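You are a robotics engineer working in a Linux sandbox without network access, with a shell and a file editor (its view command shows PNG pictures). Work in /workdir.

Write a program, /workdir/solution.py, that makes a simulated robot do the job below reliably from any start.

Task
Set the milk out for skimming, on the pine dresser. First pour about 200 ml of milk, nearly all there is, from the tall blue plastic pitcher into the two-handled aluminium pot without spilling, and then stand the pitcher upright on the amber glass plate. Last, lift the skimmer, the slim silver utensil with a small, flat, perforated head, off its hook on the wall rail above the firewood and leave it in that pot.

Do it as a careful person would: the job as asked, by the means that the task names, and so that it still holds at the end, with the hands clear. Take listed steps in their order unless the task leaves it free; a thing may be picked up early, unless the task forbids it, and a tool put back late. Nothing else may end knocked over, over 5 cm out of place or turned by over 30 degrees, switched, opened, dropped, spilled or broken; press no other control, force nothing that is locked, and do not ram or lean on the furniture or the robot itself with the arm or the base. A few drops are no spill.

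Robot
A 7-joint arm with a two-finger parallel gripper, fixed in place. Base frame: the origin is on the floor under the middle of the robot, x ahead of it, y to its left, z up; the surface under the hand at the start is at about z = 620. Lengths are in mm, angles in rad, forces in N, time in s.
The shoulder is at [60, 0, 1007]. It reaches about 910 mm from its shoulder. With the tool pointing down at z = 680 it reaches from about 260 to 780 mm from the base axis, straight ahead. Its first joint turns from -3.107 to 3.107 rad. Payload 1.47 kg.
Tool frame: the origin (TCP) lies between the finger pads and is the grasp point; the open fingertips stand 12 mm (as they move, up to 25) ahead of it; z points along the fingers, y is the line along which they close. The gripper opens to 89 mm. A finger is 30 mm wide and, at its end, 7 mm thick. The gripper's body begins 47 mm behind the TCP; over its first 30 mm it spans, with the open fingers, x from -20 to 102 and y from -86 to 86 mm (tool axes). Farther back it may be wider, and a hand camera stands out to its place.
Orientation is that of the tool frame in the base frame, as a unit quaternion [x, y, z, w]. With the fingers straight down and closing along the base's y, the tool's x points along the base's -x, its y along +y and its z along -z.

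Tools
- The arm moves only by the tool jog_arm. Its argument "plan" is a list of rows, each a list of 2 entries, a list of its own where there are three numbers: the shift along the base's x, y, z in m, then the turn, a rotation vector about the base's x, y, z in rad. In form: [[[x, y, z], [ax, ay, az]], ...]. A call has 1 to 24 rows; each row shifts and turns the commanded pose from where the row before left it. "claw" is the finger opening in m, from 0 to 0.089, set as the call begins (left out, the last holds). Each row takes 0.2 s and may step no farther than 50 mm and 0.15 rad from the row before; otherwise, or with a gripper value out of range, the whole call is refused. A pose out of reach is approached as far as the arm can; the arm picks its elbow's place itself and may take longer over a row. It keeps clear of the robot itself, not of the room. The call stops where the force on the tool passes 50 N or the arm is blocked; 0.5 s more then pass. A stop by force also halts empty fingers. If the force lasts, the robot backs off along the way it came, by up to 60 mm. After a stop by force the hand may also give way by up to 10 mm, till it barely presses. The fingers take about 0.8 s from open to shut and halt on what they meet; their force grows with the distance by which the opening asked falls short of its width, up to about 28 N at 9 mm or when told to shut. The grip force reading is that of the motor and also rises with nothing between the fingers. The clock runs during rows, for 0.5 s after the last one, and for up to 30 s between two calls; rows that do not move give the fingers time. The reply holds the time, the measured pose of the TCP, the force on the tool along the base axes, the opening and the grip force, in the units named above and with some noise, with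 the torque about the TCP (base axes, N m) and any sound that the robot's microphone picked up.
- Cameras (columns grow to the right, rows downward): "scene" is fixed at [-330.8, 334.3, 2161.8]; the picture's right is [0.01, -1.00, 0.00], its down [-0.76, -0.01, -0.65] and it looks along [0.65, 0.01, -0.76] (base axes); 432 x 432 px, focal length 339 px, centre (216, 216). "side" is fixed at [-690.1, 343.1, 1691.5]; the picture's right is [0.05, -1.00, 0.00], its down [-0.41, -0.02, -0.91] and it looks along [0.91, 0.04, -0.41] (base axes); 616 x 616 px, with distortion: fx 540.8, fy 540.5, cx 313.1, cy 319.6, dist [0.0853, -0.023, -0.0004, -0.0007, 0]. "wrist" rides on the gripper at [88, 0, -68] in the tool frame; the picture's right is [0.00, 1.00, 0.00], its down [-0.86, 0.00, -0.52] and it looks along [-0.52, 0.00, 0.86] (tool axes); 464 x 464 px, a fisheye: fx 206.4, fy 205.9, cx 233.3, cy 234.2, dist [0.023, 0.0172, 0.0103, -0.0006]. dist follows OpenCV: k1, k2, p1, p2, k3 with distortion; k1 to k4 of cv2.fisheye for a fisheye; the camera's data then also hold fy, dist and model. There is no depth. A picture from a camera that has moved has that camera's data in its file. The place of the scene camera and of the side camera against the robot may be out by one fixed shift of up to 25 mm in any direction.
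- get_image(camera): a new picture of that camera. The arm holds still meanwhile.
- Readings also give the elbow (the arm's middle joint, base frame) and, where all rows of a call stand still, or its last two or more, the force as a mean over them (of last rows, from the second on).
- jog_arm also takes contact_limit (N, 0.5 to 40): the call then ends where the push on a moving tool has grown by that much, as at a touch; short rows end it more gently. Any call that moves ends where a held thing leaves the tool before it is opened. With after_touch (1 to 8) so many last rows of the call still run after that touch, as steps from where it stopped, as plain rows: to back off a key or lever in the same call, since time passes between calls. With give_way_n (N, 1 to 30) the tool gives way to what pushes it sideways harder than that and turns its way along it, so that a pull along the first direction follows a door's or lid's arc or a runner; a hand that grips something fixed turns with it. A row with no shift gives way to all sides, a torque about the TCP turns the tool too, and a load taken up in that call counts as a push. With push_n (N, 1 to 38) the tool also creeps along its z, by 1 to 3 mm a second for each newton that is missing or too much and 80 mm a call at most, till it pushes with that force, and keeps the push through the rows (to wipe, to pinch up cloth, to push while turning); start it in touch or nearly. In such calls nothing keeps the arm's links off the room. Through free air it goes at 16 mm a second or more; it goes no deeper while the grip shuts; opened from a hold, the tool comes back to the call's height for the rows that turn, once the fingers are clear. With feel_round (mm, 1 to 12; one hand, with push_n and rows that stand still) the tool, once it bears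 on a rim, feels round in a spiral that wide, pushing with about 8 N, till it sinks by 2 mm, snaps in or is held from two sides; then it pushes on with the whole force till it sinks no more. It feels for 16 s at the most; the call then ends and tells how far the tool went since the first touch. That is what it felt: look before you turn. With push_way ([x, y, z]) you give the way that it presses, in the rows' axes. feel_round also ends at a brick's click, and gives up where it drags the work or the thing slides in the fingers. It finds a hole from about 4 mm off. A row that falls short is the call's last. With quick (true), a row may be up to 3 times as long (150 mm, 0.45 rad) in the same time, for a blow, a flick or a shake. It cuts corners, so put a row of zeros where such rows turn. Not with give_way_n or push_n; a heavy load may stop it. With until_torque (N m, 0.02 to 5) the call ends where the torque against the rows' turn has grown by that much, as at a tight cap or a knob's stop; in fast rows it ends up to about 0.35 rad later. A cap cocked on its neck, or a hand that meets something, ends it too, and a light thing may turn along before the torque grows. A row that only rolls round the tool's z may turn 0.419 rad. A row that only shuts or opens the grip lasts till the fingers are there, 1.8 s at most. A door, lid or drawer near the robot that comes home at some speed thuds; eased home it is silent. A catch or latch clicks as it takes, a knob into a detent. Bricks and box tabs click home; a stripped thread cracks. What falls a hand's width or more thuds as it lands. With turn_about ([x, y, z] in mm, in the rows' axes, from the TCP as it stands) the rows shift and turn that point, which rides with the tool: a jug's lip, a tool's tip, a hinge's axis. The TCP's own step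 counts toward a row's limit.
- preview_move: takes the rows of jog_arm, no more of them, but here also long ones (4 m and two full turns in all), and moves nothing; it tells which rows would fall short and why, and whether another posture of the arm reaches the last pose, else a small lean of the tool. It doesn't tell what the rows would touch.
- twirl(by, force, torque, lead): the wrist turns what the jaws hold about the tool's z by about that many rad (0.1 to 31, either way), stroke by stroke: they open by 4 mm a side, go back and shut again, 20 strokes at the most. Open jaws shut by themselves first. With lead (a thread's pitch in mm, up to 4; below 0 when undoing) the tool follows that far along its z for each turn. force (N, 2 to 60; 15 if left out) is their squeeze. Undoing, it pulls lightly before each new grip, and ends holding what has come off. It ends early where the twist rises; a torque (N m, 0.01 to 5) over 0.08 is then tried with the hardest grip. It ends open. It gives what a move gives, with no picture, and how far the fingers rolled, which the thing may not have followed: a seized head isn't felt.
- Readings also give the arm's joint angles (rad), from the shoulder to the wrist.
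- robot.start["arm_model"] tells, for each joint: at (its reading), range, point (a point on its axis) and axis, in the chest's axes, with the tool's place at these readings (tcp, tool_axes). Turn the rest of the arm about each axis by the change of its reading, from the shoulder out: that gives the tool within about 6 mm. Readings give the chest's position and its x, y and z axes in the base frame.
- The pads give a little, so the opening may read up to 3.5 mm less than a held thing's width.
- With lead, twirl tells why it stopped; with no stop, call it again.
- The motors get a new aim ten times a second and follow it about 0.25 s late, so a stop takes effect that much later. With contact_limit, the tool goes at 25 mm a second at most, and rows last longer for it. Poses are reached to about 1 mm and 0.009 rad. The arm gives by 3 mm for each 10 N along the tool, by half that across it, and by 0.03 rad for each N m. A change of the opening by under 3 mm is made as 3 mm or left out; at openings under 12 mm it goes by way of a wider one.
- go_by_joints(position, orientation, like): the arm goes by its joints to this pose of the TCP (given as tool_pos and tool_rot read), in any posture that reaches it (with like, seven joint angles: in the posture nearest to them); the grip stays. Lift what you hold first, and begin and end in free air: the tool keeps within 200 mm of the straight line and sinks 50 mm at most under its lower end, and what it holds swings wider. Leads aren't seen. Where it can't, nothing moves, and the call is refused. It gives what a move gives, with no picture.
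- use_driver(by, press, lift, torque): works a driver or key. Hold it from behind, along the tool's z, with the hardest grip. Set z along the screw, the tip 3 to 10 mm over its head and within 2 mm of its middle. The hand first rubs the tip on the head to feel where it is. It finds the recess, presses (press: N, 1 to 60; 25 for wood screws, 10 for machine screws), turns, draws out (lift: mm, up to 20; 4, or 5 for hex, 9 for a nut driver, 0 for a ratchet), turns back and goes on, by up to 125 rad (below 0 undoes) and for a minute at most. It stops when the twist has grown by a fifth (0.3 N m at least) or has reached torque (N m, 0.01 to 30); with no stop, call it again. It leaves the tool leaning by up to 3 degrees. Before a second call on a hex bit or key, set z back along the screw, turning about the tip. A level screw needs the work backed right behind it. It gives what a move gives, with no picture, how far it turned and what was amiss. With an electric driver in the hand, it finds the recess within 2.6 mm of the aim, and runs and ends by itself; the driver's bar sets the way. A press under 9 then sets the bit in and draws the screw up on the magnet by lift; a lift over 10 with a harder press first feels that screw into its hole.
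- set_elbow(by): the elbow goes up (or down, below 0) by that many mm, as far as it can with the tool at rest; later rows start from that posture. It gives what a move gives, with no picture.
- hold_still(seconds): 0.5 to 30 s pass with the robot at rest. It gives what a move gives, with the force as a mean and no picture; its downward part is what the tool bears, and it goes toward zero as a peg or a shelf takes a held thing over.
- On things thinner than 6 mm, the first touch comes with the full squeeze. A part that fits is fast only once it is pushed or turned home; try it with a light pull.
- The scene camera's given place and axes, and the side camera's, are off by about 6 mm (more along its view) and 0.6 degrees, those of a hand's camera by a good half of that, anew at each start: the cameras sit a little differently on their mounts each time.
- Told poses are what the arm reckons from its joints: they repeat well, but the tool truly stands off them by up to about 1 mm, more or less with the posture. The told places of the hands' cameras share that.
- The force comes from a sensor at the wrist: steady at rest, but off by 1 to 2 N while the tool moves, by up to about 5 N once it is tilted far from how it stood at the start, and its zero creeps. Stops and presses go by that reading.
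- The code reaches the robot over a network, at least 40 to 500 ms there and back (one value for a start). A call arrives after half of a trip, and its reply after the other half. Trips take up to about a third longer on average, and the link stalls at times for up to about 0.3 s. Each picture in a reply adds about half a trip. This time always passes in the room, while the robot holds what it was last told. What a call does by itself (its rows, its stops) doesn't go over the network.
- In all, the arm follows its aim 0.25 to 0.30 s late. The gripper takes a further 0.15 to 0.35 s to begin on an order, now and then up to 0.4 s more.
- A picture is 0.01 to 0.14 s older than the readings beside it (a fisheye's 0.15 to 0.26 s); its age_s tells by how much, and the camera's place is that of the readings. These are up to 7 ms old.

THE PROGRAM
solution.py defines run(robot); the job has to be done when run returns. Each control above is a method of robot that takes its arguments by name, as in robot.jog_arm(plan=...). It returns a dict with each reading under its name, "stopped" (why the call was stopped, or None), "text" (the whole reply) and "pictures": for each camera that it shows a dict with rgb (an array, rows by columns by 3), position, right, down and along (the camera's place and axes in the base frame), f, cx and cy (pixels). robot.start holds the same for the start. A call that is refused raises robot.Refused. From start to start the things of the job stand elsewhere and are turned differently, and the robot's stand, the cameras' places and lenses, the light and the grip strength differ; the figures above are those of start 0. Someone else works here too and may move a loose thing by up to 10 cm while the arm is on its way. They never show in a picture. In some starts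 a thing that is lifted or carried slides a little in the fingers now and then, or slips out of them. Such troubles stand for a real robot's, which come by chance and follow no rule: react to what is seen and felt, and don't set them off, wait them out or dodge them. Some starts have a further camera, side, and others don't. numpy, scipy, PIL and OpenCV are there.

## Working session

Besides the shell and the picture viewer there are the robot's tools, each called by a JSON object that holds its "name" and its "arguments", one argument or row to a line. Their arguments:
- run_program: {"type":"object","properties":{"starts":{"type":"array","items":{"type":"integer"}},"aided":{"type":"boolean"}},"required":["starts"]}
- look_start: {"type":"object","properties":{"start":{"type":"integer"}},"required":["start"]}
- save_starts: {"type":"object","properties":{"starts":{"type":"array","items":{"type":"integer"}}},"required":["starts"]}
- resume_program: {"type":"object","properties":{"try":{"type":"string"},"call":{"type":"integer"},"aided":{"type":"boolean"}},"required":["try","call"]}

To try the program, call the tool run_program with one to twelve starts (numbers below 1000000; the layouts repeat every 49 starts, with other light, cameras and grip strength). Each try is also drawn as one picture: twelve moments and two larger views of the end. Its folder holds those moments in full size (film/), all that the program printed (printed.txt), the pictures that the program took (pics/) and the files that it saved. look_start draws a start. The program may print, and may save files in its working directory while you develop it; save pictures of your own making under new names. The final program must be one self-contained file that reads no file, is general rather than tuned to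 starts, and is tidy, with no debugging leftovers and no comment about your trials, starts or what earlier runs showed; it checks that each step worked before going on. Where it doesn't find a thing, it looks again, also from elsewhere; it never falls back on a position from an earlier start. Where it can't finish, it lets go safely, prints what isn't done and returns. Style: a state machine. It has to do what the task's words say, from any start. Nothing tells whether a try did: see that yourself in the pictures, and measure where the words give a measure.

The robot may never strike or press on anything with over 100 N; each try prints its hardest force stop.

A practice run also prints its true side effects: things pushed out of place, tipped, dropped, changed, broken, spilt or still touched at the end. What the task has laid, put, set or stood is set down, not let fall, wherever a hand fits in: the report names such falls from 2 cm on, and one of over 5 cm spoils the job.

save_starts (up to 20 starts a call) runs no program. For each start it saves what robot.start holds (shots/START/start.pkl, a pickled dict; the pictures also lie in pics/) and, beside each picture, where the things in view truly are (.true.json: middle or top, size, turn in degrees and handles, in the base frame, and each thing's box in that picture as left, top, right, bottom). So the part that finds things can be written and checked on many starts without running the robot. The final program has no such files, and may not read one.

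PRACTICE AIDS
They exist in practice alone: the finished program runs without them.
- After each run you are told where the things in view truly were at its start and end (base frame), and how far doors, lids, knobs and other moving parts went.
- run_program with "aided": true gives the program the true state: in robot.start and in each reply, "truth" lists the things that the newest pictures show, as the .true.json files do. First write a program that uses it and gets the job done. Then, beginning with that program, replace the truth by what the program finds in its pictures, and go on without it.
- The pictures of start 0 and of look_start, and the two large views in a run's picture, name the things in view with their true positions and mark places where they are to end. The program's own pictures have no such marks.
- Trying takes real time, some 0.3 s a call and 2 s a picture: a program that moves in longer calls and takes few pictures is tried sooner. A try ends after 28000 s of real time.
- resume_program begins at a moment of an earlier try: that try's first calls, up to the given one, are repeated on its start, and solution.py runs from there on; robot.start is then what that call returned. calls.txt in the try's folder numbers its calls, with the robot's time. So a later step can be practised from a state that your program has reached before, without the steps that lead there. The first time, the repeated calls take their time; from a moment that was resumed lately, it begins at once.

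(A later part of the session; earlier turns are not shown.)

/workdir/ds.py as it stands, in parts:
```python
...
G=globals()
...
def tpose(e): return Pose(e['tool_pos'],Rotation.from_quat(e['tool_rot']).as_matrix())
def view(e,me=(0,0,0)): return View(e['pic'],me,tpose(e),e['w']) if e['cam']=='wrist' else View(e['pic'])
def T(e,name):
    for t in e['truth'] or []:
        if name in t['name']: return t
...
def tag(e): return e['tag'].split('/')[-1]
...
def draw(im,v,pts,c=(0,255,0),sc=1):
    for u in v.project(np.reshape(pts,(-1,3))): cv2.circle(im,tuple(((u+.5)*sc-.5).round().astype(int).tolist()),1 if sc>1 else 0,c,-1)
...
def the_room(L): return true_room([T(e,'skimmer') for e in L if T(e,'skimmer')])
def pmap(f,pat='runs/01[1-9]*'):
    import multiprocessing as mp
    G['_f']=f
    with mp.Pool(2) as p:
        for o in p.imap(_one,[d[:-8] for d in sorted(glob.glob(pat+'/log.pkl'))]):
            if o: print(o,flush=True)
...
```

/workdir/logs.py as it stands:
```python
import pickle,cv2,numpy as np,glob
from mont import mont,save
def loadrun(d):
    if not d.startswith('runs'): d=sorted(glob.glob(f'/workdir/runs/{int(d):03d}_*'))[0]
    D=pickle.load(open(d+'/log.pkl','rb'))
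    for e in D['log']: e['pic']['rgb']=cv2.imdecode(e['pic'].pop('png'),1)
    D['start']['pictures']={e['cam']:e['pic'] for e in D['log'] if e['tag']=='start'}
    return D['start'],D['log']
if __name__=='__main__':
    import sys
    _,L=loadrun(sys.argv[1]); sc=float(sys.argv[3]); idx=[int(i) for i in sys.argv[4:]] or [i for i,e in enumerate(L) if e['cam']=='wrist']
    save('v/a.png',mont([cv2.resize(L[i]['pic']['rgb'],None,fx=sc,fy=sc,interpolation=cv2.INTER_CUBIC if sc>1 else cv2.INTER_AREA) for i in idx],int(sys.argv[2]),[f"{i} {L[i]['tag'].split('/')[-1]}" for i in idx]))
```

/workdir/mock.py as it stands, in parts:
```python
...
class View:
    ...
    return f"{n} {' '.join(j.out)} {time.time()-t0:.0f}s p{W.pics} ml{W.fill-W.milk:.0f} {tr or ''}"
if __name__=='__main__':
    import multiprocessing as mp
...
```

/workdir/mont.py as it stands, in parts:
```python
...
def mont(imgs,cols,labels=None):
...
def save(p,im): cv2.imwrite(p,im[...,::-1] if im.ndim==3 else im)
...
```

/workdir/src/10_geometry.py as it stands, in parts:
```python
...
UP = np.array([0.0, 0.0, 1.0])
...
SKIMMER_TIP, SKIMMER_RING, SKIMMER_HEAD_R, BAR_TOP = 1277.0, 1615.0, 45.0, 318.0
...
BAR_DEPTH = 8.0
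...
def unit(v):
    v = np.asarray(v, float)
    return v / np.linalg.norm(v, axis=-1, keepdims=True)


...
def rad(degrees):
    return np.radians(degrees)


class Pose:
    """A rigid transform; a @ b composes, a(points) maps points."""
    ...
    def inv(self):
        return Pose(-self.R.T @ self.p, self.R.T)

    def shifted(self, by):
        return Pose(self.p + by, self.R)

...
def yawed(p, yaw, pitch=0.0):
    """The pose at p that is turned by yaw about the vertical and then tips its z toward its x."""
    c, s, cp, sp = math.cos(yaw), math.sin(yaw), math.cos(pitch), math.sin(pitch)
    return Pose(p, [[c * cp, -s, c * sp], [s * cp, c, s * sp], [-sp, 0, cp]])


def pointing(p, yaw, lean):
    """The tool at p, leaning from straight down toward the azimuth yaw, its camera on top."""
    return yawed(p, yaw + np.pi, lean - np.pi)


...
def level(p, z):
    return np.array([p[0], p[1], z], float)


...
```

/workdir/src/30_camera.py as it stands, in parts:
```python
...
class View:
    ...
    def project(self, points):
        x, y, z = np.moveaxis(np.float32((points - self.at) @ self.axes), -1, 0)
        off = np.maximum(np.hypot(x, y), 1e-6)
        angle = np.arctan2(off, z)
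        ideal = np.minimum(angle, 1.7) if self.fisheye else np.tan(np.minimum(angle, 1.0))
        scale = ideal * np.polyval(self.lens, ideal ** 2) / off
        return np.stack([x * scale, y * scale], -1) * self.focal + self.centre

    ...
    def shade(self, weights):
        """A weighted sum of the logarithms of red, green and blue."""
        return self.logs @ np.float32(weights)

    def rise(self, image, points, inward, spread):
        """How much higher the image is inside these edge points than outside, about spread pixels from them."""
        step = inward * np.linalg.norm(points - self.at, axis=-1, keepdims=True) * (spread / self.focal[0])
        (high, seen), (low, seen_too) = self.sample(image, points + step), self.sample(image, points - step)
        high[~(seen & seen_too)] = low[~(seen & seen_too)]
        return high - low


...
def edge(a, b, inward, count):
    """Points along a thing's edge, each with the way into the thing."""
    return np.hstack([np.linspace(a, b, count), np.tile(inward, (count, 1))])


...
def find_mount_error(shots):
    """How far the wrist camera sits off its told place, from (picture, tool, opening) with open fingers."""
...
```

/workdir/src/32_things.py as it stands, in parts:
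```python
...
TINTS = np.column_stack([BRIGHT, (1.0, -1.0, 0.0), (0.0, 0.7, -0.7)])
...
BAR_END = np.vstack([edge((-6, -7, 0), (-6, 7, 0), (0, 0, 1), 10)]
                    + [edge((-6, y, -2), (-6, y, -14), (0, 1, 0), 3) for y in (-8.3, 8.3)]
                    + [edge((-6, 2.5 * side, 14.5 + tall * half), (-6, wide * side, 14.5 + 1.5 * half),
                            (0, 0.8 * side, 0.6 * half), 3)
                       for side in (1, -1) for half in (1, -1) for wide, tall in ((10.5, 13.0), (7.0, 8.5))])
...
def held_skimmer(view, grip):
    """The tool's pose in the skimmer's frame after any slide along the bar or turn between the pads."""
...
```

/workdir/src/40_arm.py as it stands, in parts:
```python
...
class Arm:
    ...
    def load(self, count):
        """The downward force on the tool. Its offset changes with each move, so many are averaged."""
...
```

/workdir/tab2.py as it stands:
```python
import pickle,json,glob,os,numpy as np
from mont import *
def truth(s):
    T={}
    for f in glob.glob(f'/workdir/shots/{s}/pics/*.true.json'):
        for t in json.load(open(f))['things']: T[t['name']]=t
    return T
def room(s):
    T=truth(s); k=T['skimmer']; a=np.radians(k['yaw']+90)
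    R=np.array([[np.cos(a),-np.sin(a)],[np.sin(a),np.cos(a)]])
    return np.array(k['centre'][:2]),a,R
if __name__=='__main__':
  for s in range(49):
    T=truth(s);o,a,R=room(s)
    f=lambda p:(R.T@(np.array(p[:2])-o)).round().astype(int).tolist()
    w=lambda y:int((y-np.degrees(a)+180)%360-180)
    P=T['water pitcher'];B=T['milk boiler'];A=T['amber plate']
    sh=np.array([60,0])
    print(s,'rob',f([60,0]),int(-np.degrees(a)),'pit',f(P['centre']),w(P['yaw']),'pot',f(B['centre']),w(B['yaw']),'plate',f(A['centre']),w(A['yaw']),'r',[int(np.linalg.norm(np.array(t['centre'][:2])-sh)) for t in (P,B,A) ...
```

{"name": "run_program", "arguments": {
  "starts": [111,100,112,113,114,116,119,120,121,122,123,124],
  "aided": true
}}

```text
start 111: the program ran to its end; ended at 488 s after 267 calls; force stops 0; side effects: none; picture: runs/016_start111/film.png
truly, at the start (base frame, mm): water pitcher middle [661.0, 136.0, 935.0], turned -50.0 degrees; milk boiler middle [604.0, -124.0, 930.0], turned 132.0 degrees; amber plate middle [853.0, -47.0, 877.0], turned 45.0 degrees; skimmer middle [244.0, -711.0, 1453.0], turned -135.0 degrees; enamel mug middle [655.0, -255.0, 1239.0], turned -135.0 degrees; enamel mug middle [772.0, -138.0, 1239.0], turned -136.0 degrees
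truly, at the end (base frame, mm): water pitcher middle [841.0, -40.0, 939.0], turned 150.0 degrees; milk boiler middle [604.0, -125.0, 930.0], turned 132.0 degrees; amber plate middle [853.0, -47.0, 877.0], turned 45.0 degrees; skimmer middle [624.0, -65.0, 993.0], turned -17.0 degrees; enamel mug middle [655.0, -255.0, 1239.0], turned -135.0 degrees; enamel mug middle [772.0, -138.0, 1239.0], turned -136.0 degrees; preserve jar middle [733.0, -177.0, 1550.0], turned -141.0 degrees; enamel mug middle [892.0, -21.0, 1239.0], turned -135.0 degrees; preserve jar middle [653.0, -258.0, 1575.0], turned -137.0 degrees; preserve jar middle [817.0, -93.0, 1550.0], turned -147.0 degrees
truly, parts that move: dresser top drawer slides from 0 (shut) to 304 (open) mm: 0 at the start, 0 to 0 on the way, 0 at the end
take_by_rim: the pitcher is not seen where it was
129 ml poured at a tilt of 81 degrees
216 ml poured at a tilt of 88 degrees
the skimmer has slid in the fingers by up to 41 mm
the skimmer has slid in the fingers by up to 70 mm
done (about 216 ml poured)
calls 267 pics 62 cpu 49 t 487.8

start 100: the program ran to its end; ended at 409 s after 243 calls; force stops 0; side effects: none; picture: runs/016_start100/film.png
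truly, at the start (base frame, mm): water pitcher middle [399.0, 608.0, 935.0], turned -179.0 degrees; milk boiler middle [548.0, 252.0, 930.0], turned 58.0 degrees; amber plate middle [649.0, 531.0, 877.0], turned 98.0 degrees; skimmer middle [726.0, -380.0, 1453.0], turned -90.0 degrees
truly, at the end (base frame, mm): water pitcher middle [627.0, 533.0, 939.0], turned -177.0 degrees; milk boiler middle [548.0, 252.0, 930.0], turned 58.0 degrees; amber plate middle [649.0, 531.0, 877.0], turned 98.0 degrees; skimmer middle [511.0, 304.0, 995.0], turned -144.0 degrees; enamel mug middle [694.0, 233.0, 1239.0], turned -90.0 degrees; enamel mug middle [694.0, 398.0, 1239.0], turned -91.0 degrees; preserve jar middle [693.0, 343.0, 1550.0], turned -96.0 degrees; preserve jar middle [694.0, 229.0, 1575.0], turned -92.0 degrees; enamel mug middle [696.0, 565.0, 1239.0], turned -90.0 degrees; preserve jar middle [694.0, 462.0, 1550.0], turned -102.0 degrees
truly, parts that move: dresser top drawer slides from 0 (shut) to 304 (open) mm: 0 at the start, 0 to 0 on the way, 0 at the end
126 ml poured at a tilt of 81 degrees
201 ml poured at a tilt of 88 degrees
done (about 201 ml poured)
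calls 243 pics 53 cpu 59 t 409.3

start 112: the program ran to its end; ended at 454 s after 288 calls; force stops 0; side effects: none; picture: runs/016_start112/film.png
truly, at the start (base frame, mm): water pitcher middle [328.0, 379.0, 935.0], turned -90.0 degrees; milk boiler middle [506.0, 157.0, 930.0], turned -165.0 degrees; amber plate middle [637.0, 449.0, 877.0], turned -8.0 degrees; skimmer middle [676.0, -430.0, 1453.0], turned -90.0 degrees; enamel mug middle [644.0, 183.0, 1239.0], turned -90.0 degrees; enamel mug middle [644.0, 348.0, 1239.0], turned -91.0 degrees; preserve jar middle [644.0, 179.0, 1575.0], turned -92.0 degrees; preserve jar middle [643.0, 293.0, 1550.0], turned -96.0 degrees; iron skillet middle [676.0, -230.0, 1454.0], turned -90.0 degrees
truly, at the end (base frame, mm): water pitcher middle [618.0, 445.0, 939.0], turned -163.0 degrees; milk boiler middle [506.0, 157.0, 930.0], turned -165.0 degrees; amber plate middle [637.0, 449.0, 877.0], turned -8.0 degrees; skimmer middle [476.0, 212.0, 994.0], turned -152.0 degrees; enamel mug middle [644.0, 183.0, 1239.0], turned -90.0 degrees; enamel mug middle [644.0, 348.0, 1239.0], turned -91.0 degrees; preserve jar middle [644.0, 179.0, 1575.0], turned -92.0 degrees; preserve jar middle [643.0, 293.0, 1550.0], turned -96.0 degrees; enamel mug middle [646.0, 515.0, 1239.0], turned -90.0 degrees
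truly, parts that move: dresser top drawer slides from 0 (shut) to 304 (open) mm: 0 at the start, 0 to 0 on the way, 0 at the end
82 ml poured at a tilt of 81 degrees
the pitcher has slid in the fingers by up to 12 mm
218 ml poured at a tilt of 88 degrees
the pitcher has slid in the fingers by up to 11 mm
the skimmer has slid in the fingers by up to 32 mm
done (about 218 ml poured)
calls 288 pics 60 cpu 64 t 454.1

start 113: the program ran to its end; ended at 479 s after 240 calls; force stops 0; side effects: none; picture: runs/016_start113/film.png
truly, at the start (base frame, mm): water pitcher middle [373.0, 614.0, 935.0], turned 106.0 degrees; milk boiler middle [472.0, 280.0, 930.0], turned 82.0 degrees; amber plate middle [600.0, 597.0, 877.0], turned 90.0 degrees; skimmer middle [676.0, -330.0, 1453.0], turned -90.0 degrees; iron skillet middle [676.0, -130.0, 1454.0], turned -90.0 degrees; enamel mug middle [644.0, 283.0, 1239.0], turned -90.0 degrees
truly, at the end (base frame, mm): water pitcher middle [582.0, 597.0, 939.0], turned -179.0 degrees; milk boiler middle [472.0, 280.0, 930.0], turned 82.0 degrees; amber plate middle [600.0, 597.0, 877.0], turned 90.0 degrees; skimmer middle [430.0, 326.0, 993.0], turned 41.0 degrees; enamel mug middle [644.0, 283.0, 1239.0], turned -90.0 degrees; enamel mug middle [644.0, 448.0, 1239.0], turned -91.0 degrees; preserve jar middle [644.0, 279.0, 1575.0], turned -92.0 degrees; preserve jar middle [643.0, 393.0, 1550.0], turned -96.0 degrees; enamel mug middle [646.0, 615.0, 1239.0], turned -90.0 degrees; preserve jar middle [644.0, 512.0, 1550.0], turned -102.0 degrees
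truly, parts that move: dresser top drawer slides from 0 (shut) to 304 (open) mm: 0 at the start, 0 to 0 on the way, 0 at the end
145 ml poured at a tilt of 81 degrees
189 ml poured at a tilt of 86 degrees
the skimmer has slid in the fingers by up to 51 mm
the skimmer has slid in the fingers by up to 52 mm
done (about 189 ml poured)
calls 240 pics 53 cpu 41 t 478.3

start 114: the program ran to its end; ended at 464 s after 288 calls; force stops 0; side effects: none; picture: runs/016_start114/film.png
truly, at the start (base frame, mm): water pitcher middle [325.0, 409.0, 935.0], turned 9.0 degrees; milk boiler middle [360.0, 168.0, 930.0], turned 15.0 degrees; amber plate middle [620.0, 470.0, 877.0], turned 90.0 degrees; skimmer middle [676.0, -430.0, 1453.0], turned -90.0 degrees; enamel mug middle [644.0, 183.0, 1239.0], turned -90.0 degrees; enamel mug middle [644.0, 348.0, 1239.0], turned -91.0 degrees
truly, at the end (base frame, mm): water pitcher middle [601.0, 467.0, 939.0], turned -166.0 degrees; milk boiler middle [360.0, 168.0, 930.0], turned 15.0 degrees; amber plate middle [620.0, 470.0, 877.0], turned 90.0 degrees; skimmer middle [345.0, 228.0, 993.0], turned 13.0 degrees; enamel mug middle [644.0, 183.0, 1239.0], turned -90.0 degrees; enamel mug middle [644.0, 348.0, 1239.0], turned -91.0 degrees; preserve jar middle [644.0, 179.0, 1575.0], turned -92.0 degrees
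truly, parts that move: dresser top drawer slides from 0 (shut) to 304 (open) mm: 0 at the start, 0 to 0 on the way, 0 at the end
116 ml poured at a tilt of 81 degrees
172 ml poured at a tilt of 88 degrees
234 ml poured at a tilt of 95 degrees
done (about 234 ml poured)
calls 288 pics 61 cpu 43 t 463.4

start 116: the program ran to its end; ended at 590 s after 309 calls; force stops 0; side effects: none; picture: runs/016_start116/film.png
truly, at the start (base frame, mm): water pitcher middle [334.0, 488.0, 935.0], turned -44.0 degrees; milk boiler middle [404.0, 209.0, 930.0], turned 144.0 degrees; amber plate middle [600.0, 467.0, 877.0], turned 86.0 degrees; skimmer middle [676.0, -430.0, 1453.0], turned -90.0 degrees; enamel mug middle [644.0, 183.0, 1239.0], turned -90.0 degrees; iron skillet middle [676.0, -230.0, 1454.0], turned -90.0 degrees
truly, at the end (base frame, mm): water pitcher middle [582.0, 463.0, 939.0], turned -166.0 degrees; milk boiler middle [404.0, 209.0, 930.0], turned 144.0 degrees; amber plate middle [600.0, 467.0, 877.0], turned 86.0 degrees; skimmer middle [386.0, 268.0, 992.0], turned 11.0 degrees; enamel mug middle [644.0, 183.0, 1239.0], turned -90.0 degrees; enamel mug middle [644.0, 348.0, 1239.0], turned -91.0 degrees; preserve jar middle [643.0, 293.0, 1550.0], turned -96.0 degrees; preserve jar middle [644.0, 179.0, 1575.0], turned -92.0 degrees; enamel mug middle [646.0, 515.0, 1239.0], turned -90.0 degrees
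truly, parts that move: dresser top drawer slides from 0 (shut) to 304 (open) mm: 0 at the start, 0 to 0 on the way, 0 at the end
the pitcher has slid in the fingers by up to 13 mm
75 ml poured at a tilt of 81 degrees
the pitcher has slid in the fingers by up to 17 mm
229 ml poured at a tilt of 88 degrees
done (about 229 ml poured)
calls 309 pics 69 cpu 45 t 589.4

start 119: the program ran to its end; ended at 478 s after 289 calls; force stops 0; side effects: none; picture: runs/016_start119/film.png
truly, at the start (base frame, mm): water pitcher middle [354.0, 523.0, 935.0], turned 56.0 degrees; milk boiler middle [346.0, 235.0, 930.0], turned 70.0 degrees; amber plate middle [634.0, 450.0, 877.0], turned -27.0 degrees; skimmer middle [676.0, -380.0, 1453.0], turned -90.0 degrees; enamel mug middle [644.0, 233.0, 1239.0], turned -90.0 degrees; iron skillet middle [676.0, -180.0, 1454.0], turned -90.0 degrees
truly, at the end (base frame, mm): water pitcher middle [613.0, 455.0, 939.0], turned 166.0 degrees; milk boiler middle [346.0, 235.0, 930.0], turned 70.0 degrees; amber plate middle [634.0, 450.0, 877.0], turned -27.0 degrees; skimmer middle [312.0, 287.0, 992.0], turned 27.0 degrees; enamel mug middle [644.0, 233.0, 1239.0], turned -90.0 degrees; enamel mug middle [644.0, 398.0, 1239.0], turned -91.0 degrees
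truly, parts that move: dresser top drawer slides from 0 (shut) to 304 (open) mm: 0 at the start, 0 to 0 on the way, 0 at the end
151 ml poured at a tilt of 81 degrees
181 ml poured at a tilt of 85 degrees
212 ml poured at a tilt of 87 degrees
done (about 212 ml poured)
calls 289 pics 61 cpu 42 t 477.5

start 120: the program ran to its end; ended at 739 s after 447 calls; force stops 0; side effects: skimmer on the floor; picture: runs/016_start120/film.png
truly, at the start (base frame, mm): water pitcher middle [698.0, 259.0, 935.0], turned -131.0 degrees; milk boiler middle [522.0, 47.0, 930.0], turned -36.0 degrees; amber plate middle [822.0, 86.0, 877.0], turned 140.0 degrees; skimmer middle [315.0, -570.0, 1453.0], turned -135.0 degrees; enamel mug middle [726.0, -114.0, 1239.0], turned -135.0 degrees
truly, at the end (base frame, mm): water pitcher middle [804.0, 97.0, 939.0], turned 164.0 degrees; milk boiler middle [522.0, 47.0, 930.0], turned -36.0 degrees; amber plate middle [822.0, 86.0, 877.0], turned 140.0 degrees; skimmer middle [78.0, -532.0, 6.0], turned -135.0 degrees; copper pan middle [174.0, -711.0, 1474.0], turned -135.0 degrees; iron skillet middle [457.0, -428.0, 1454.0], turned -135.0 degrees; dry salami middle [346.0, -537.0, 2030.0], turned -135.0 degrees; jam spoon middle [32.0, -852.0, 1465.0], turned -135.0 degrees
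truly, parts that move: dresser top drawer slides from 0 (shut) to 304 (open) mm: 0 at the start, 0 to 0 on the way, 0 at the end
155 ml poured at a tilt of 81 degrees
188 ml poured at a tilt of 85 degrees
216 ml poured at a tilt of 86 degrees
the skimmer has slid in the fingers by up to 30 mm
bring_skimmer: the skimmer has found nothing to rest on
the skimmer has slid in the fingers by up to 55 mm
bring_skimmer: the skimmer has found nothing to rest on
the skimmer has slid in the fingers by up to 22 mm
the skimmer has slid in the fingers by up to 37 mm
the skimmer has slid in the fingers by up to 22 mm
the skimmer has slid in the fingers by up to 22 mm
bring_skimmer: the skimmer has found nothing to rest on
bring_skimmer: the skimmer has found nothing to rest on
the skimmer has slid in the fingers by up to 22 mm
bring_skimmer: the skimmer has found nothing to rest on
the skimmer has slid in the fingers by up to 20 mm
the skimmer has slid in the fingers by up to 41 mm
bring_skimmer: the skimmer has found nothing to rest on
the skimmer has slid in the fingers by up to 39 mm
bring_skimmer: the skimmer has found nothing to rest on
bring_skimmer: the skimmer has found nothing to rest on
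not done: leave the skimmer in the pot (about 216 ml poured)
calls 447 pics 123 cpu 74 t 739.0

start 121: the program ran to its end; ended at 376 s after 240 calls; force stops 0; side effects: none; picture: runs/016_start121/film.png
truly, at the start (base frame, mm): water pitcher middle [381.0, 360.0, 935.0], turned 130.0 degrees; milk boiler middle [422.0, 155.0, 930.0], turned -172.0 degrees; amber plate middle [643.0, 441.0, 877.0], turned -100.0 degrees; skimmer middle [676.0, -430.0, 1453.0], turned -90.0 degrees; enamel mug middle [644.0, 183.0, 1239.0], turned -90.0 degrees; enamel mug middle [644.0, 348.0, 1239.0], turned -91.0 degrees; preserve jar middle [644.0, 179.0, 1575.0], turned -92.0 degrees; preserve jar middle [643.0, 293.0, 1550.0], turned -96.0 degrees; iron skillet middle [676.0, -230.0, 1454.0], turned -90.0 degrees
truly, at the end (base frame, mm): water pitcher middle [624.0, 441.0, 939.0], turned -180.0 degrees; milk boiler middle [422.0, 155.0, 930.0], turned -172.0 degrees; amber plate middle [643.0, 441.0, 877.0], turned -100.0 degrees; skimmer middle [421.0, 217.0, 992.0], turned -3.0 degrees; enamel mug middle [644.0, 183.0, 1239.0], turned -90.0 degrees; enamel mug middle [644.0, 348.0, 1239.0], turned -91.0 degrees; preserve jar middle [644.0, 179.0, 1575.0], turned -92.0 degrees; preserve jar middle [643.0, 293.0, 1550.0], turned -96.0 degrees
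truly, parts that move: dresser top drawer slides from 0 (shut) to 304 (open) mm: 0 at the start, 0 to 0 on the way, 0 at the end
143 ml poured at a tilt of 81 degrees
196 ml poured at a tilt of 86 degrees
the skimmer has slid in the fingers by up to 52 mm
the skimmer has slid in the fingers by up to 62 mm
done (about 196 ml poured)
calls 240 pics 53 cpu 42 t 376.3

start 122: the program ran to its end; ended at 515 s after 263 calls; force stops 0; side effects: none; picture: runs/016_start122/film.png
truly, at the start (base frame, mm): water pitcher middle [643.0, 127.0, 935.0], turned -160.0 degrees; milk boiler middle [565.0, -56.0, 930.0], turned -43.0 degrees; amber plate middle [861.0, -36.0, 877.0], turned 144.0 degrees; skimmer middle [244.0, -711.0, 1453.0], turned -135.0 degrees; enamel mug middle [655.0, -255.0, 1239.0], turned -135.0 degrees; enamel mug middle [772.0, -138.0, 1239.0], turned -136.0 degrees
truly, at the end (base frame, mm): water pitcher middle [847.0, -29.0, 939.0], turned 151.0 degrees; milk boiler middle [565.0, -56.0, 930.0], turned -43.0 degrees; amber plate middle [861.0, -36.0, 877.0], turned 144.0 degrees; skimmer middle [610.0, -13.0, 993.0], turned -49.0 degrees; enamel mug middle [655.0, -255.0, 1239.0], turned -135.0 degrees; enamel mug middle [772.0, -138.0, 1239.0], turned -136.0 degrees; enamel mug middle [892.0, -21.0, 1239.0], turned -135.0 degrees; preserve jar middle [733.0, -177.0, 1550.0], turned -141.0 degrees; preserve jar middle [653.0, -258.0, 1575.0], turned -137.0 degrees; preserve jar middle [817.0, -93.0, 1550.0], turned -147.0 degrees
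truly, parts that move: dresser top drawer slides from 0 (shut) to 304 (open) mm: 0 at the start, 0 to 0 on the way, 0 at the end
122 ml poured at a tilt of 81 degrees
187 ml poured at a tilt of 88 degrees
199 ml poured at a tilt of 91 degrees
done (about 199 ml poured)
calls 263 pics 53 cpu 37 t 513.9

start 123: the program ran to its end; ended at 573 s after 300 calls; force stops 0; side effects: none; picture: runs/016_start123/film.png
truly, at the start (base frame, mm): water pitcher middle [399.0, 532.0, 935.0], turned -27.0 degrees; milk boiler middle [389.0, 287.0, 930.0], turned -82.0 degrees; amber plate middle [634.0, 450.0, 877.0], turned 85.0 degrees; skimmer middle [676.0, -430.0, 1453.0], turned -90.0 degrees; enamel mug middle [644.0, 183.0, 1239.0], turned -90.0 degrees; iron skillet middle [676.0, -230.0, 1454.0], turned -90.0 degrees
truly, at the end (base frame, mm): water pitcher middle [613.0, 459.0, 939.0], turned 166.0 degrees; milk boiler middle [389.0, 287.0, 930.0], turned -82.0 degrees; amber plate middle [634.0, 450.0, 877.0], turned 85.0 degrees; skimmer middle [373.0, 347.0, 992.0], turned 19.0 degrees; enamel mug middle [644.0, 183.0, 1239.0], turned -90.0 degrees; enamel mug middle [644.0, 348.0, 1239.0], turned -91.0 degrees; enamel mug middle [646.0, 515.0, 1239.0], turned -90.0 degrees; preserve jar middle [643.0, 293.0, 1550.0], turned -96.0 degrees; preserve jar middle [644.0, 179.0, 1575.0], turned -92.0 degrees; preserve jar middle [644.0, 412.0, 1550.0], turned -102.0 degrees
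truly, parts that move: dresser top drawer slides from 0 (shut) to 304 (open) mm: 0 at the start, 0 to 0 on the way, 0 at the end
135 ml poured at a tilt of 81 degrees
166 ml poured at a tilt of 87 degrees
220 ml poured at a tilt of 94 degrees
done (about 220 ml poured)
calls 300 pics 65 cpu 45 t 571.8

start 124: the program ran to its end; ended at 517 s after 350 calls; force stops 0; side effects: none; picture: runs/016_start124/film.png
truly, at the start (base frame, mm): water pitcher middle [670.0, 167.0, 935.0], turned 19.0 degrees; milk boiler middle [523.0, -110.0, 930.0], turned -157.0 degrees; amber plate middle [802.0, 4.0, 877.0], turned 45.0 degrees; skimmer middle [244.0, -711.0, 1453.0], turned -135.0 degrees; enamel mug middle [655.0, -255.0, 1239.0], turned -135.0 degrees; enamel mug middle [772.0, -138.0, 1239.0], turned -136.0 degrees
truly, at the end (base frame, mm): water pitcher middle [790.0, 19.0, 939.0], turned 136.0 degrees; milk boiler middle [522.0, -110.0, 930.0], turned -157.0 degrees; amber plate middle [802.0, 4.0, 877.0], turned 45.0 degrees; skimmer middle [567.0, -66.0, 992.0], turned -49.0 degrees; enamel mug middle [655.0, -255.0, 1239.0], turned -135.0 degrees; enamel mug middle [772.0, -138.0, 1239.0], turned -136.0 degrees; preserve jar middle [733.0, -177.0, 1550.0], turned -141.0 degrees; preserve jar middle [653.0, -258.0, 1575.0], turned -137.0 degrees; enamel mug middle [892.0, -21.0, 1239.0], turned -135.0 degrees; preserve jar middle [817.0, -93.0, 1550.0], turned -147.0 degrees
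truly, parts that move: dresser top drawer slides from 0 (shut) to 304 (open) mm: 0 at the start, 0 to 0 on the way, 0 at the end
the pitcher has slid in the fingers by up to 11 mm
81 ml poured at a tilt of 81 degrees
the pitcher has slid in the fingers by up to 12 mm
the pitcher has slid in the fingers by up to 12 mm
202 ml poured at a tilt of 88 degrees
the skimmer has slid in the fingers by up to 19 mm
the skimmer has slid in the fingers by up to 19 mm
done (about 202 ml poured)
calls 350 pics 74 cpu 50 t 516.8
```

```bash
cd /workdir; cat > t2.py <<'EOF'
from ds import *
def f(n,L,me):
    o=[]; grip=None; room=the_room(L[:3]) if any(T(e,'skimmer') for e in L[:3]) else the_room(L)
    for i,e in enumerate(L):
        if e['cam']!='wrist': continue
        t=T(e,'skimmer')
        if 9<e['w']<24 and t and tag(e) in('unhook','carry'):
            c=tpose(e).inv()(t['centre']); o.append(f"\n   {i} {tag(e)[:3]} centre in tool {c} tilt {t['tilt']} toollean {np.degrees(np.arccos(-tpose(e).R[2,2])):.0f} w{e['w']}")
    return ''.join(o[:6])
pmap(f,'runs/016*')
EOF
python t2.py
```

```text
016/100 
   45 unh centre in tool [-8.5 -1.3  2.9] tilt 8 toollean 96 w18.3
   46 car centre in tool [-9.1 -0.7  2.8] tilt 39 toollean 65 w18.3
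   47 car centre in tool [-9.6 -1.   1.9] tilt 18 toollean 91 w17.9
   48 car centre in tool [-9.7  0.   1.5] tilt 27 toollean 116 w17.9
   49 car centre in tool [-10.   -0.8   1.9] tilt 27 toollean 116 w17.9
016/111 
   54 unh centre in tool [-44.7   0.3  -3.4] tilt 8 toollean 96 w18.9
   55 car centre in tool [-44.5  -0.   -3.3] tilt 18 toollean 91 w18.9
   56 car centre in tool [-44.3  -0.4  -3.6] tilt 27 toollean 85 w18.9
   57 car centre in tool [-44.6   0.3  -2.9] tilt 46 toollean 63 w18.9
   58 car centre in tool [-44.7  -0.6  -3.5] tilt 46 toollean 64 w18.9
016/112 
   52 unh centre in tool [-21.2   0.1   5. ] tilt 7 toollean 97 w19.2
   53 car centre in tool [-21.2   0.8   4.6] tilt 39 toollean 65 w19.2
   54 car centre in tool [-20.7   1.    4.6] tilt 17 toollean 91 w18.7
   55 car centre in tool [-20.6   1.2   3.6] tilt 28 toollean 110 w18.7
   56 car centre in tool [-20.6   0.7   3.7] tilt 29 toollean 111 w18.7
016/113 
   45 unh centre in tool [-44.    0.2  -4.6] tilt 8 toollean 96 w17.7
   46 car centre in tool [-44.8  -0.5  -4.3] tilt 18 toollean 92 w17.7
   47 car centre in tool [-45.4  -0.1  -4. ] tilt 22 toollean 88 w17.7
   48 car centre in tool [-44.   -0.2  -4.6] tilt 43 toollean 67 w17.7
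   49 car centre in tool [-44.5  -0.3  -4.3] tilt 43 toollean 67 w17.7
016/114 
   53 unh centre in tool [-20.6   0.6   2.9] tilt 8 toollean 96 w17.9
   54 car centre in tool [-20.6  -0.4   2.7] tilt 17 toollean 88 w17.9
   55 car centre in tool [-19.7  -0.2   2.9] tilt 27 toollean 78 w17.9
   56 car centre in tool [-21.8   0.3   4.4] tilt 32 toollean 70 w17.7
   57 car centre in tool [-21.9   0.3   4.3] tilt 32 toollean 70 w17.7
016/116 
   61 unh centre in tool [-20.1  -1.7   1.5] tilt 9 toollean 96 w18.3
   62 car centre in tool [-20.8  -0.5   1. ] tilt 18 toollean 87 w18.3
   63 car centre in tool [-20.6  -0.6   1.5] tilt 28 toollean 78 w18.3
   64 car centre in tool [-20.7  -0.7   0.9] tilt 34 toollean 70 w18.3
   65 car centre in tool [-20.2  -0.3   1.5] tilt 35 toollean 70 w18.3
016/119 
   53 unh centre in tool [-20.8  -0.1   1.5] tilt 9 toollean 96 w17.5
   54 car centre in tool [-21.4   0.6   1.6] tilt 17 toollean 88 w17.5
   55 car centre in tool [-21.4   0.8   1. ] tilt 27 toollean 78 w17.5
   56 car centre in tool [-21.6   0.7   0.9] tilt 34 toollean 70 w17.5
   57 car centre in tool [-21.7   0.7   0.9] tilt 34 toollean 70 w17.5
016/120 
   46 unh centre in tool [-68.2  -0.8  -6.3] tilt 8 toollean 88 w17.6
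   47 car centre in tool [-69.   -0.6  -6.7] tilt 20 toollean 77 w17.6
   48 car centre in tool [-69.5  -0.9  -5.8] tilt 31 toollean 65 w17.6
   49 car centre in tool [-68.9  -0.2  -6. ] tilt 42 toollean 54 w17.6
   50 car centre in tool [-69.2  -0.3  -5.1] tilt 49 toollean 47 w17.6
   51 car centre in tool [-69.4  -0.1  -5.5] tilt 49 toollean 47 w17.6
016/121 
   45 unh centre in tool [-21.7  -0.1   5.2] tilt 8 toollean 96 w18.9
   46 car centre in tool [-20.7  -0.4   5.2] tilt 17 toollean 88 w18.9
   47 car centre in tool [-20.6  -0.2   5.3] tilt 25 toollean 80 w18.9
   48 car centre in tool [-20.   -0.6   5.2] tilt 44 toollean 60 w18.9
   49 car centre in tool [-19.8   0.1   4.8] tilt 44 toollean 59 w18.9
016/122 
   45 unh centre in tool [-33.4   0.6 -11.2] tilt 9 toollean 96 w18.0
   46 car centre in tool [-34.    1.2 -10.8] tilt 18 toollean 88 w18.0
   47 car centre in tool [-34.6   1.1 -11.4] tilt 28 toollean 78 w18.0
   48 car centre in tool [-34.3   1.5 -12.4] tilt 34 toollean 70 w18.0
   49 car centre in tool [-33.9   1.7 -11.8] tilt 35 toollean 70 w18.0
016/123 
   57 unh centre in tool [-20.7  -0.3   0.4] tilt 8 toollean 96 w18.3
   58 car centre in tool [-20.6  -0.6  -0.2] tilt 18 toollean 88 w18.3
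   59 car centre in tool [-20.9  -0.   -0.4] tilt 27 toollean 78 w18.3
   60 car centre in tool [-20.2  -0.4  -0.5] tilt 34 toollean 70 w18.3
   61 car centre in tool [-20.4  -0.    0.2] tilt 34 toollean 70 w18.3
016/124 
   64 unh centre in tool [-44.8  -0.3  -5.3] tilt 8 toollean 96 w18.1
   65 car centre in tool [-44.6   0.2  -5. ] tilt 17 toollean 88 w18.1
   66 car centre in tool [-46.5  -0.1  -1.7] tilt 24 toollean 78 w17.6
   67 car centre in tool [-52.    0.3   7. ] tilt 28 toollean 65 w17.6
   68 car centre in tool [-52.   -0.2   6.4] tilt 28 toollean 65 w17.6
   69 car centre in tool [-51.5   0.    6.1] tilt 41 toollean 52 w17.6
```

```bash
cd /workdir && cat >> ds.py <<'EOF'
def skimmer_holds(L):
    """(index, planned grip, true grip) for each picture of the held skimmer"""
    out=[]; planned=None
    for i,e in enumerate(L):
        if e['cam']!='wrist': continue
        t=T(e,'skimmer')
        if tag(e)=='take_skimmer' and t:
            sk=yawed(level(t['centre'],SKIMMER_TIP),rad(t['yaw']+90)); g=sk.inv()@tpose(e)@Pose((0,0,20)); lean=np.arccos(-g.R[2,2]); lean=rad(round(np.degrees(lean)/8)*8)
            h=g((0,0,8))[2]; h=270-round((270-h)/12)*12; planned=pointing((0,0,h),0,lean)@Pose((0,0,-BAR_DEPTH))
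        elif 9<e['w']<24 and t and planned and tag(e) in('unhook','carry'):
            def pose(x): return tpose(e)@(planned@Pose((0,0,8))@yawed((0,0,0),0,rad(x[1]))@Pose((0,0,-8))).shifted(x[0]*UP+(x[2],0,0)).inv()
            def res(x): P=pose(x); return np.r_[P((-4,0,176))-t['centre'],2*(np.degrees(np.arccos(P.R[2,2]))-t['tilt']),x*[.02,.02,.1]]
            x=least_squares(res,np.zeros(3)).x; out.append((i,planned,x,pose(x)))
    return out
EOF
cat > t2.py <<'EOF'
from ds import *
ims=[];lab=[]
for d,idx in (('111',(55,57)),('112',(53,55)),('113',(46,48)),('120',(46,48,50)),('121',(47,48)),('124',(67,))):
    s,L=loadrun('runs/016_start'+d); me=find_mount_error([(e['pic'],tpose(e),e['w']) for e in L if e['cam']=='wrist' and e['w']>87][:2])
    for i,g,x,P in skimmer_holds(L):
        if i not in idx: continue
        e=L[i]; v=view(e,me); seen=held_skimmer(v,g); im=cv2.resize(e['pic']['rgb'],None,fx=1.5,fy=1.5,interpolation=cv2.INTER_CUBIC)
        draw(im,v,(v.tool@seen.inv())(BAR_END[:,:3]+BAR_TOP*UP),(255,0,0),1.5); draw(im,v,P(BAR_END[:,:3]+BAR_TOP*UP),(0,255,0),1.5)
        ims.append(im[:480,150:550]); lab.append(f'{d} {i} {x.round()}')
save('v/a.png',mont(ims,4,lab))
EOF
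python t2.py
```

```text
(no output)
```

View /workdir/v/a.png

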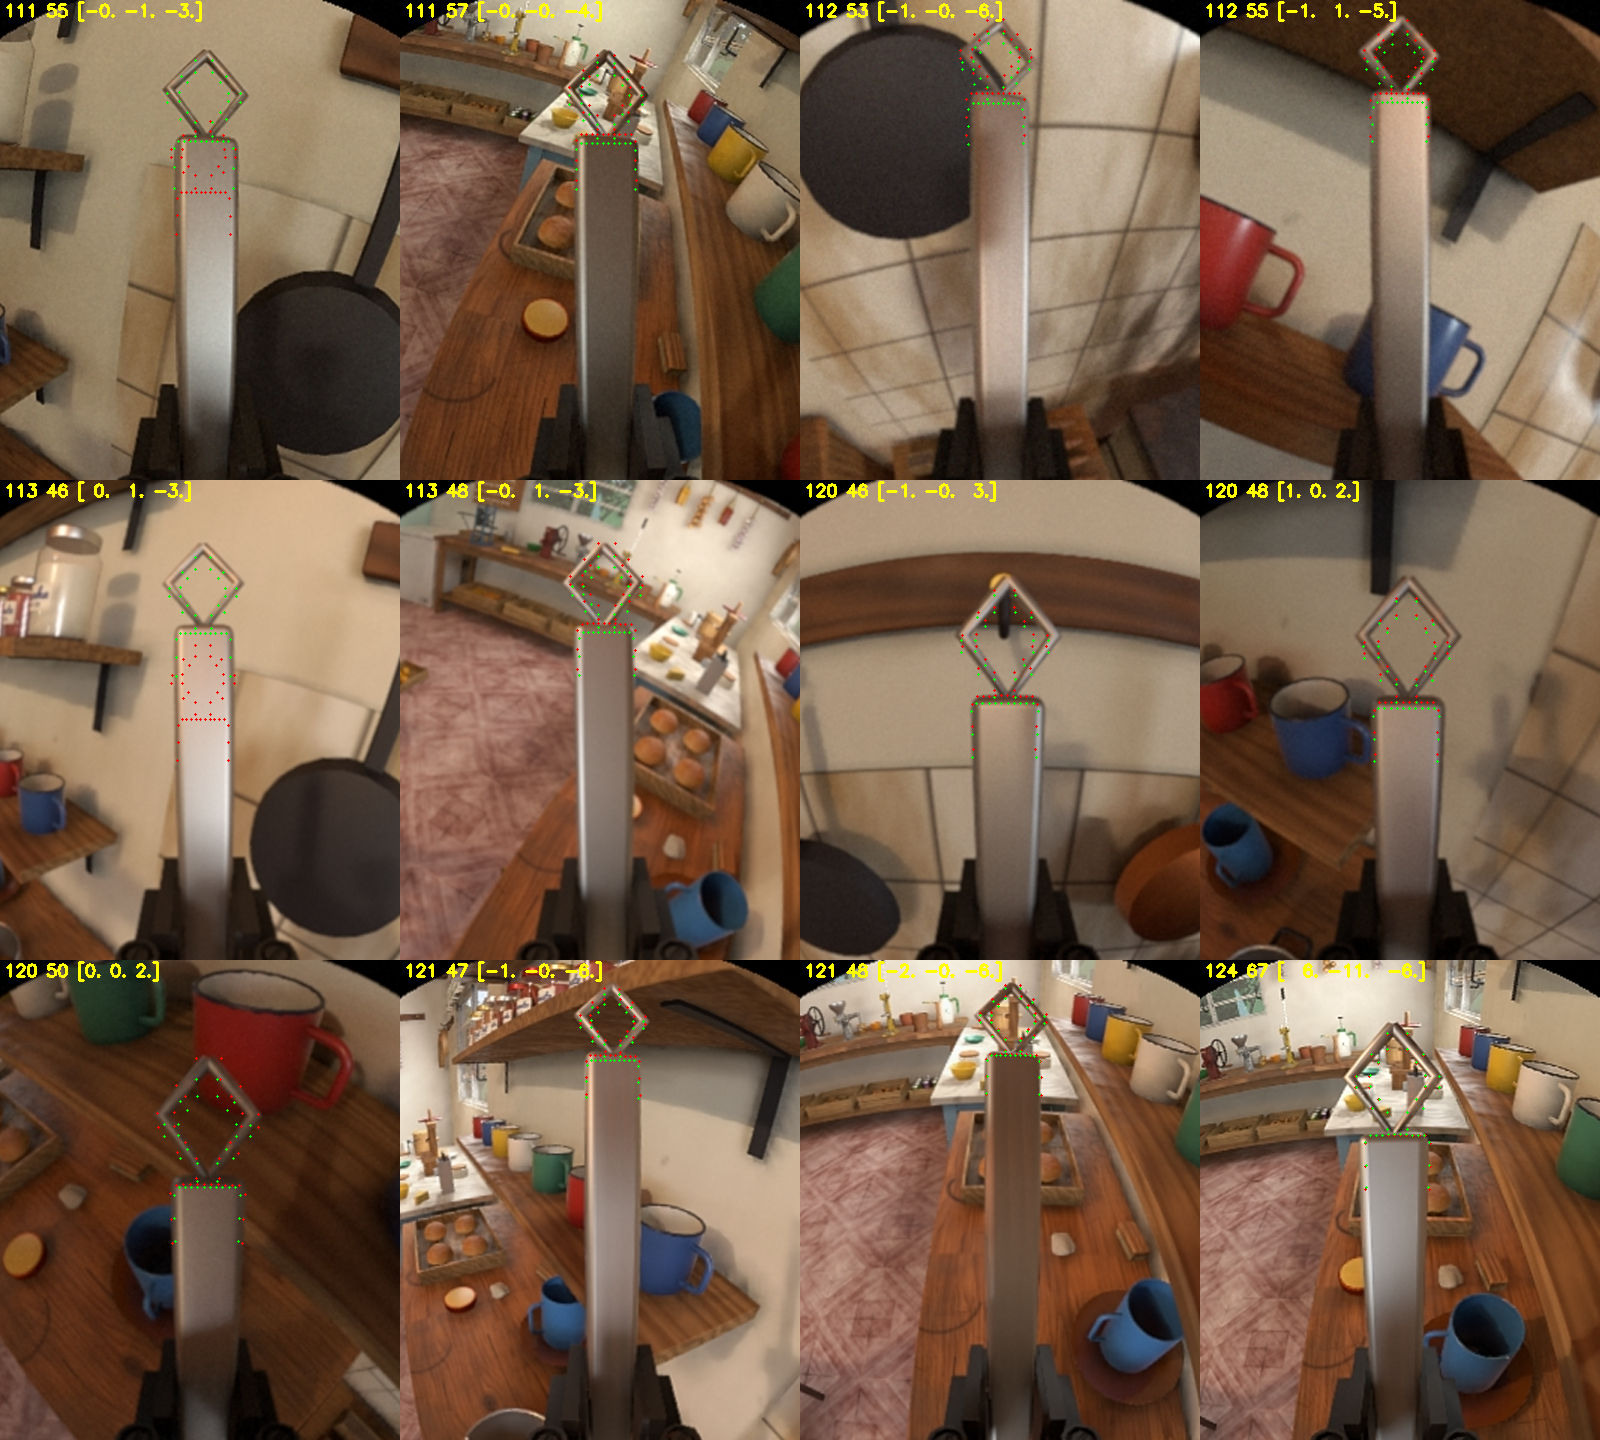

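```bash
cd /workdir && cat > t3.py <<'EOF'
from ds import *
import multiprocessing as mp
def one(d):
    s,L=loadrun(d); me=find_mount_error([(e['pic'],tpose(e),e['w']) for e in L if e['cam']=='wrist' and e['w']>87][:2])
    return [(d[5:].replace('_start','/'),i,L[i]['pic'],me,tpose(L[i]),L[i]['w'],g,x) for i,g,x,P in skimmer_holds(L)[:6]]
with mp.Pool(2) as p: D=sum(p.map(one,sorted(glob.glob('runs/01[356]*'))),[])
pickle.dump([(n,i,pic,me,(t.p,t.R),w,(g.p,g.R),x) for n,i,pic,me,t,w,g,x in D],open('v/sk.pkl','wb')); print(len(D))
ims=[];lab=[]
for n,i,pic,me,t,w,g,x in D[::4]:
    v=View(pic,me,t,w); G=(g@Pose((0,0,8))@yawed((0,0,0),0,rad(x[1]))@Pose((0,0,-8))).shifted(x[0]*UP+(x[2],0,0)); P=t@G.inv()
    z,y=np.meshgrid(np.arange(362,280,-.25),np.arange(20,-20,-.25),indexing='ij'); uv=v.project(P(np.stack([-6+0*y,y,z],-1)))
    im=cv2.remap(pic['rgb'],uv[...,0],uv[...,1],cv2.INTER_CUBIC); im[(362-318)*4,::4]=(0,255,0); im[::4,80+33]=im[::4,80-33]=(0,255,0); ims.append(im); lab.append(f'{n[4:]} {x[2]:.0f}')
save('v/a.png',mont(ims,10,lab))
EOF
python t3.py
```

```text
98
```

View /workdir/v/a.png

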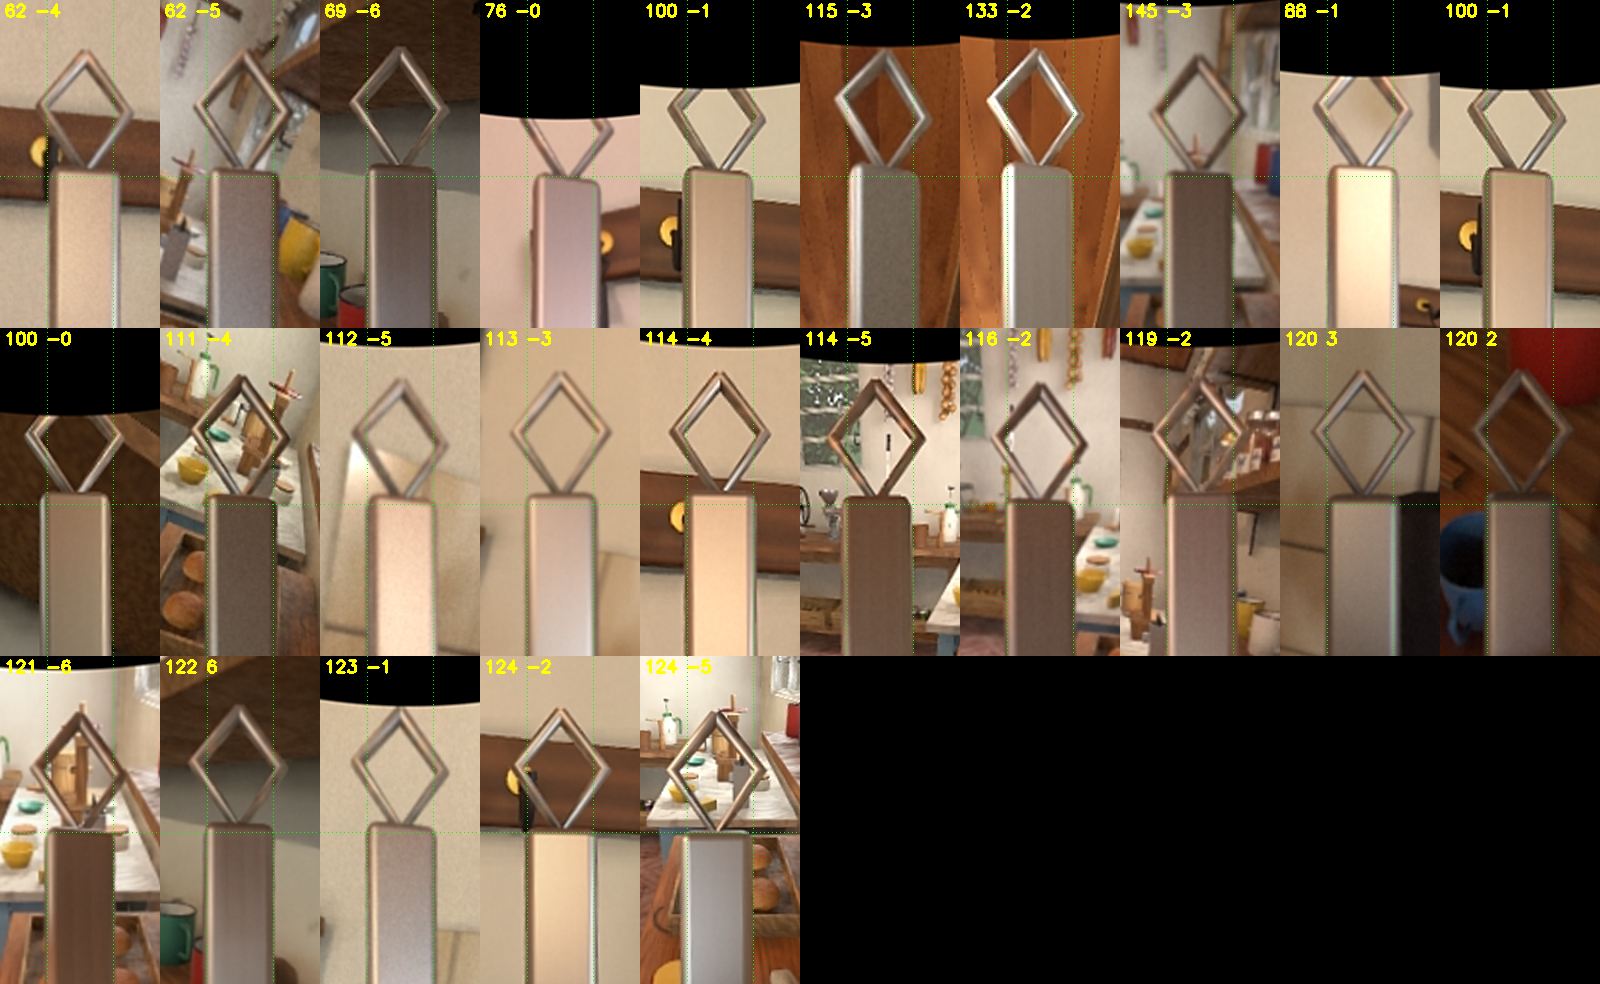

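```bash
cd /workdir && cat > t4.py <<'EOF'
from ds import *
D=[(n,i,View(pic,me,Pose(*t),w),Pose(*g),x) for n,i,pic,me,t,w,g,x in pickle.load(open('v/sk.pkl','rb'))]
def trueg(g,x): return (g@Pose((0,0,8))@yawed((0,0,0),0,rad(x[1]))@Pose((0,0,-8))).shifted(x[0]*UP+(x[2],0,0))
def model(xr,zc,hw,hh,wire,ztop,half):
    ringe=[]
    for side in (1,-1):
        for h in (1,-1):
            nrm=unit((0,side*hh,h*hw)); a=np.array([xr,side*hw*.2,zc+h*hh*.8]); b=np.array([xr,side*hw*.9,zc+h*hh*.1])
            ringe+=[edge(a+k*wire*nrm,b+k*wire*nrm,nrm,4) for k in (1,-1)]
    return np.vstack(ringe), edge((-6,-6,ztop),(-6,6,ztop),(0,0,1),8), np.vstack([edge((-6,y,230),(-6,y,316),(0,1,0),16) for y in (half,-half)])
def sc(v,G,E,spread,ys=np.arange(-1.5,1.6,.25)):
    P=v.tool@G.inv(); pts=P(E[:,:3]+ys[:,None,None]*[0,1,0]); ch=np.linalg.norm(v.rise(v.shade(TINTS),pts,E[:,3:]@P.R.T,spread),axis=-1)
    return (np.tanh(ch/.3).sum(1)/np.maximum((ch>0).sum(1),ch.shape[1]/2)).max()
if __name__=='__main__':
  S=D[::2]; p=np.array([0,335,11,15,1.5,320,8.3]); np.set_printoptions(precision=2)
  for it in range(2):
    for k,part,rng in ((1,0,np.arange(-4,4.1,1)),(0,0,np.arange(-6,6.1,2)),(2,0,np.arange(-2,2.1,.5)),(3,0,np.arange(-3,3.1,1)),(4,0,np.arange(-.9,1,.3)),(5,1,np.arange(-3,3.1,.5)),(6,2,np.arange(-2.4,1.3,.3))):
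        r=[]
        for d in rng:
            q=p.copy(); q[k]+=d; E=model(*q)[part]; r.append(np.mean([sc(v,trueg(g,x),E,1.2) for n,i,v,g,x in S]))
        p[k]+=rng[np.argmax(r)]
        if it: print(k,p[k],np.array(r))
  print(p)
EOF
python t4.py
```

```text
1 338.0 [0.51 0.58 0.63 0.67 0.68 0.64 0.6  0.53 0.47]
0 0.0 [0.46 0.54 0.62 0.68 0.65 0.59 0.52]
2 11.0 [0.62 0.65 0.67 0.68 0.68 0.67 0.65 0.63 0.6 ]
3 16.0 [0.62 0.65 0.67 0.68 0.67 0.64 0.61]
4 0.2999999999999997 [0.7  0.68 0.68 0.68 0.67 0.64 0.59]
5 319.5 [0.11 0.17 0.28 0.41 0.54 0.61 0.64 0.63 0.6  0.58 0.53 0.5  0.49]
6 8.599999999999998 [0.5  0.58 0.61 0.67 0.73 0.73 0.7  0.74 0.76 0.73 0.68 0.59 0.52]
[  0.  338.   11.   16.    0.3 319.5   8.6]
```

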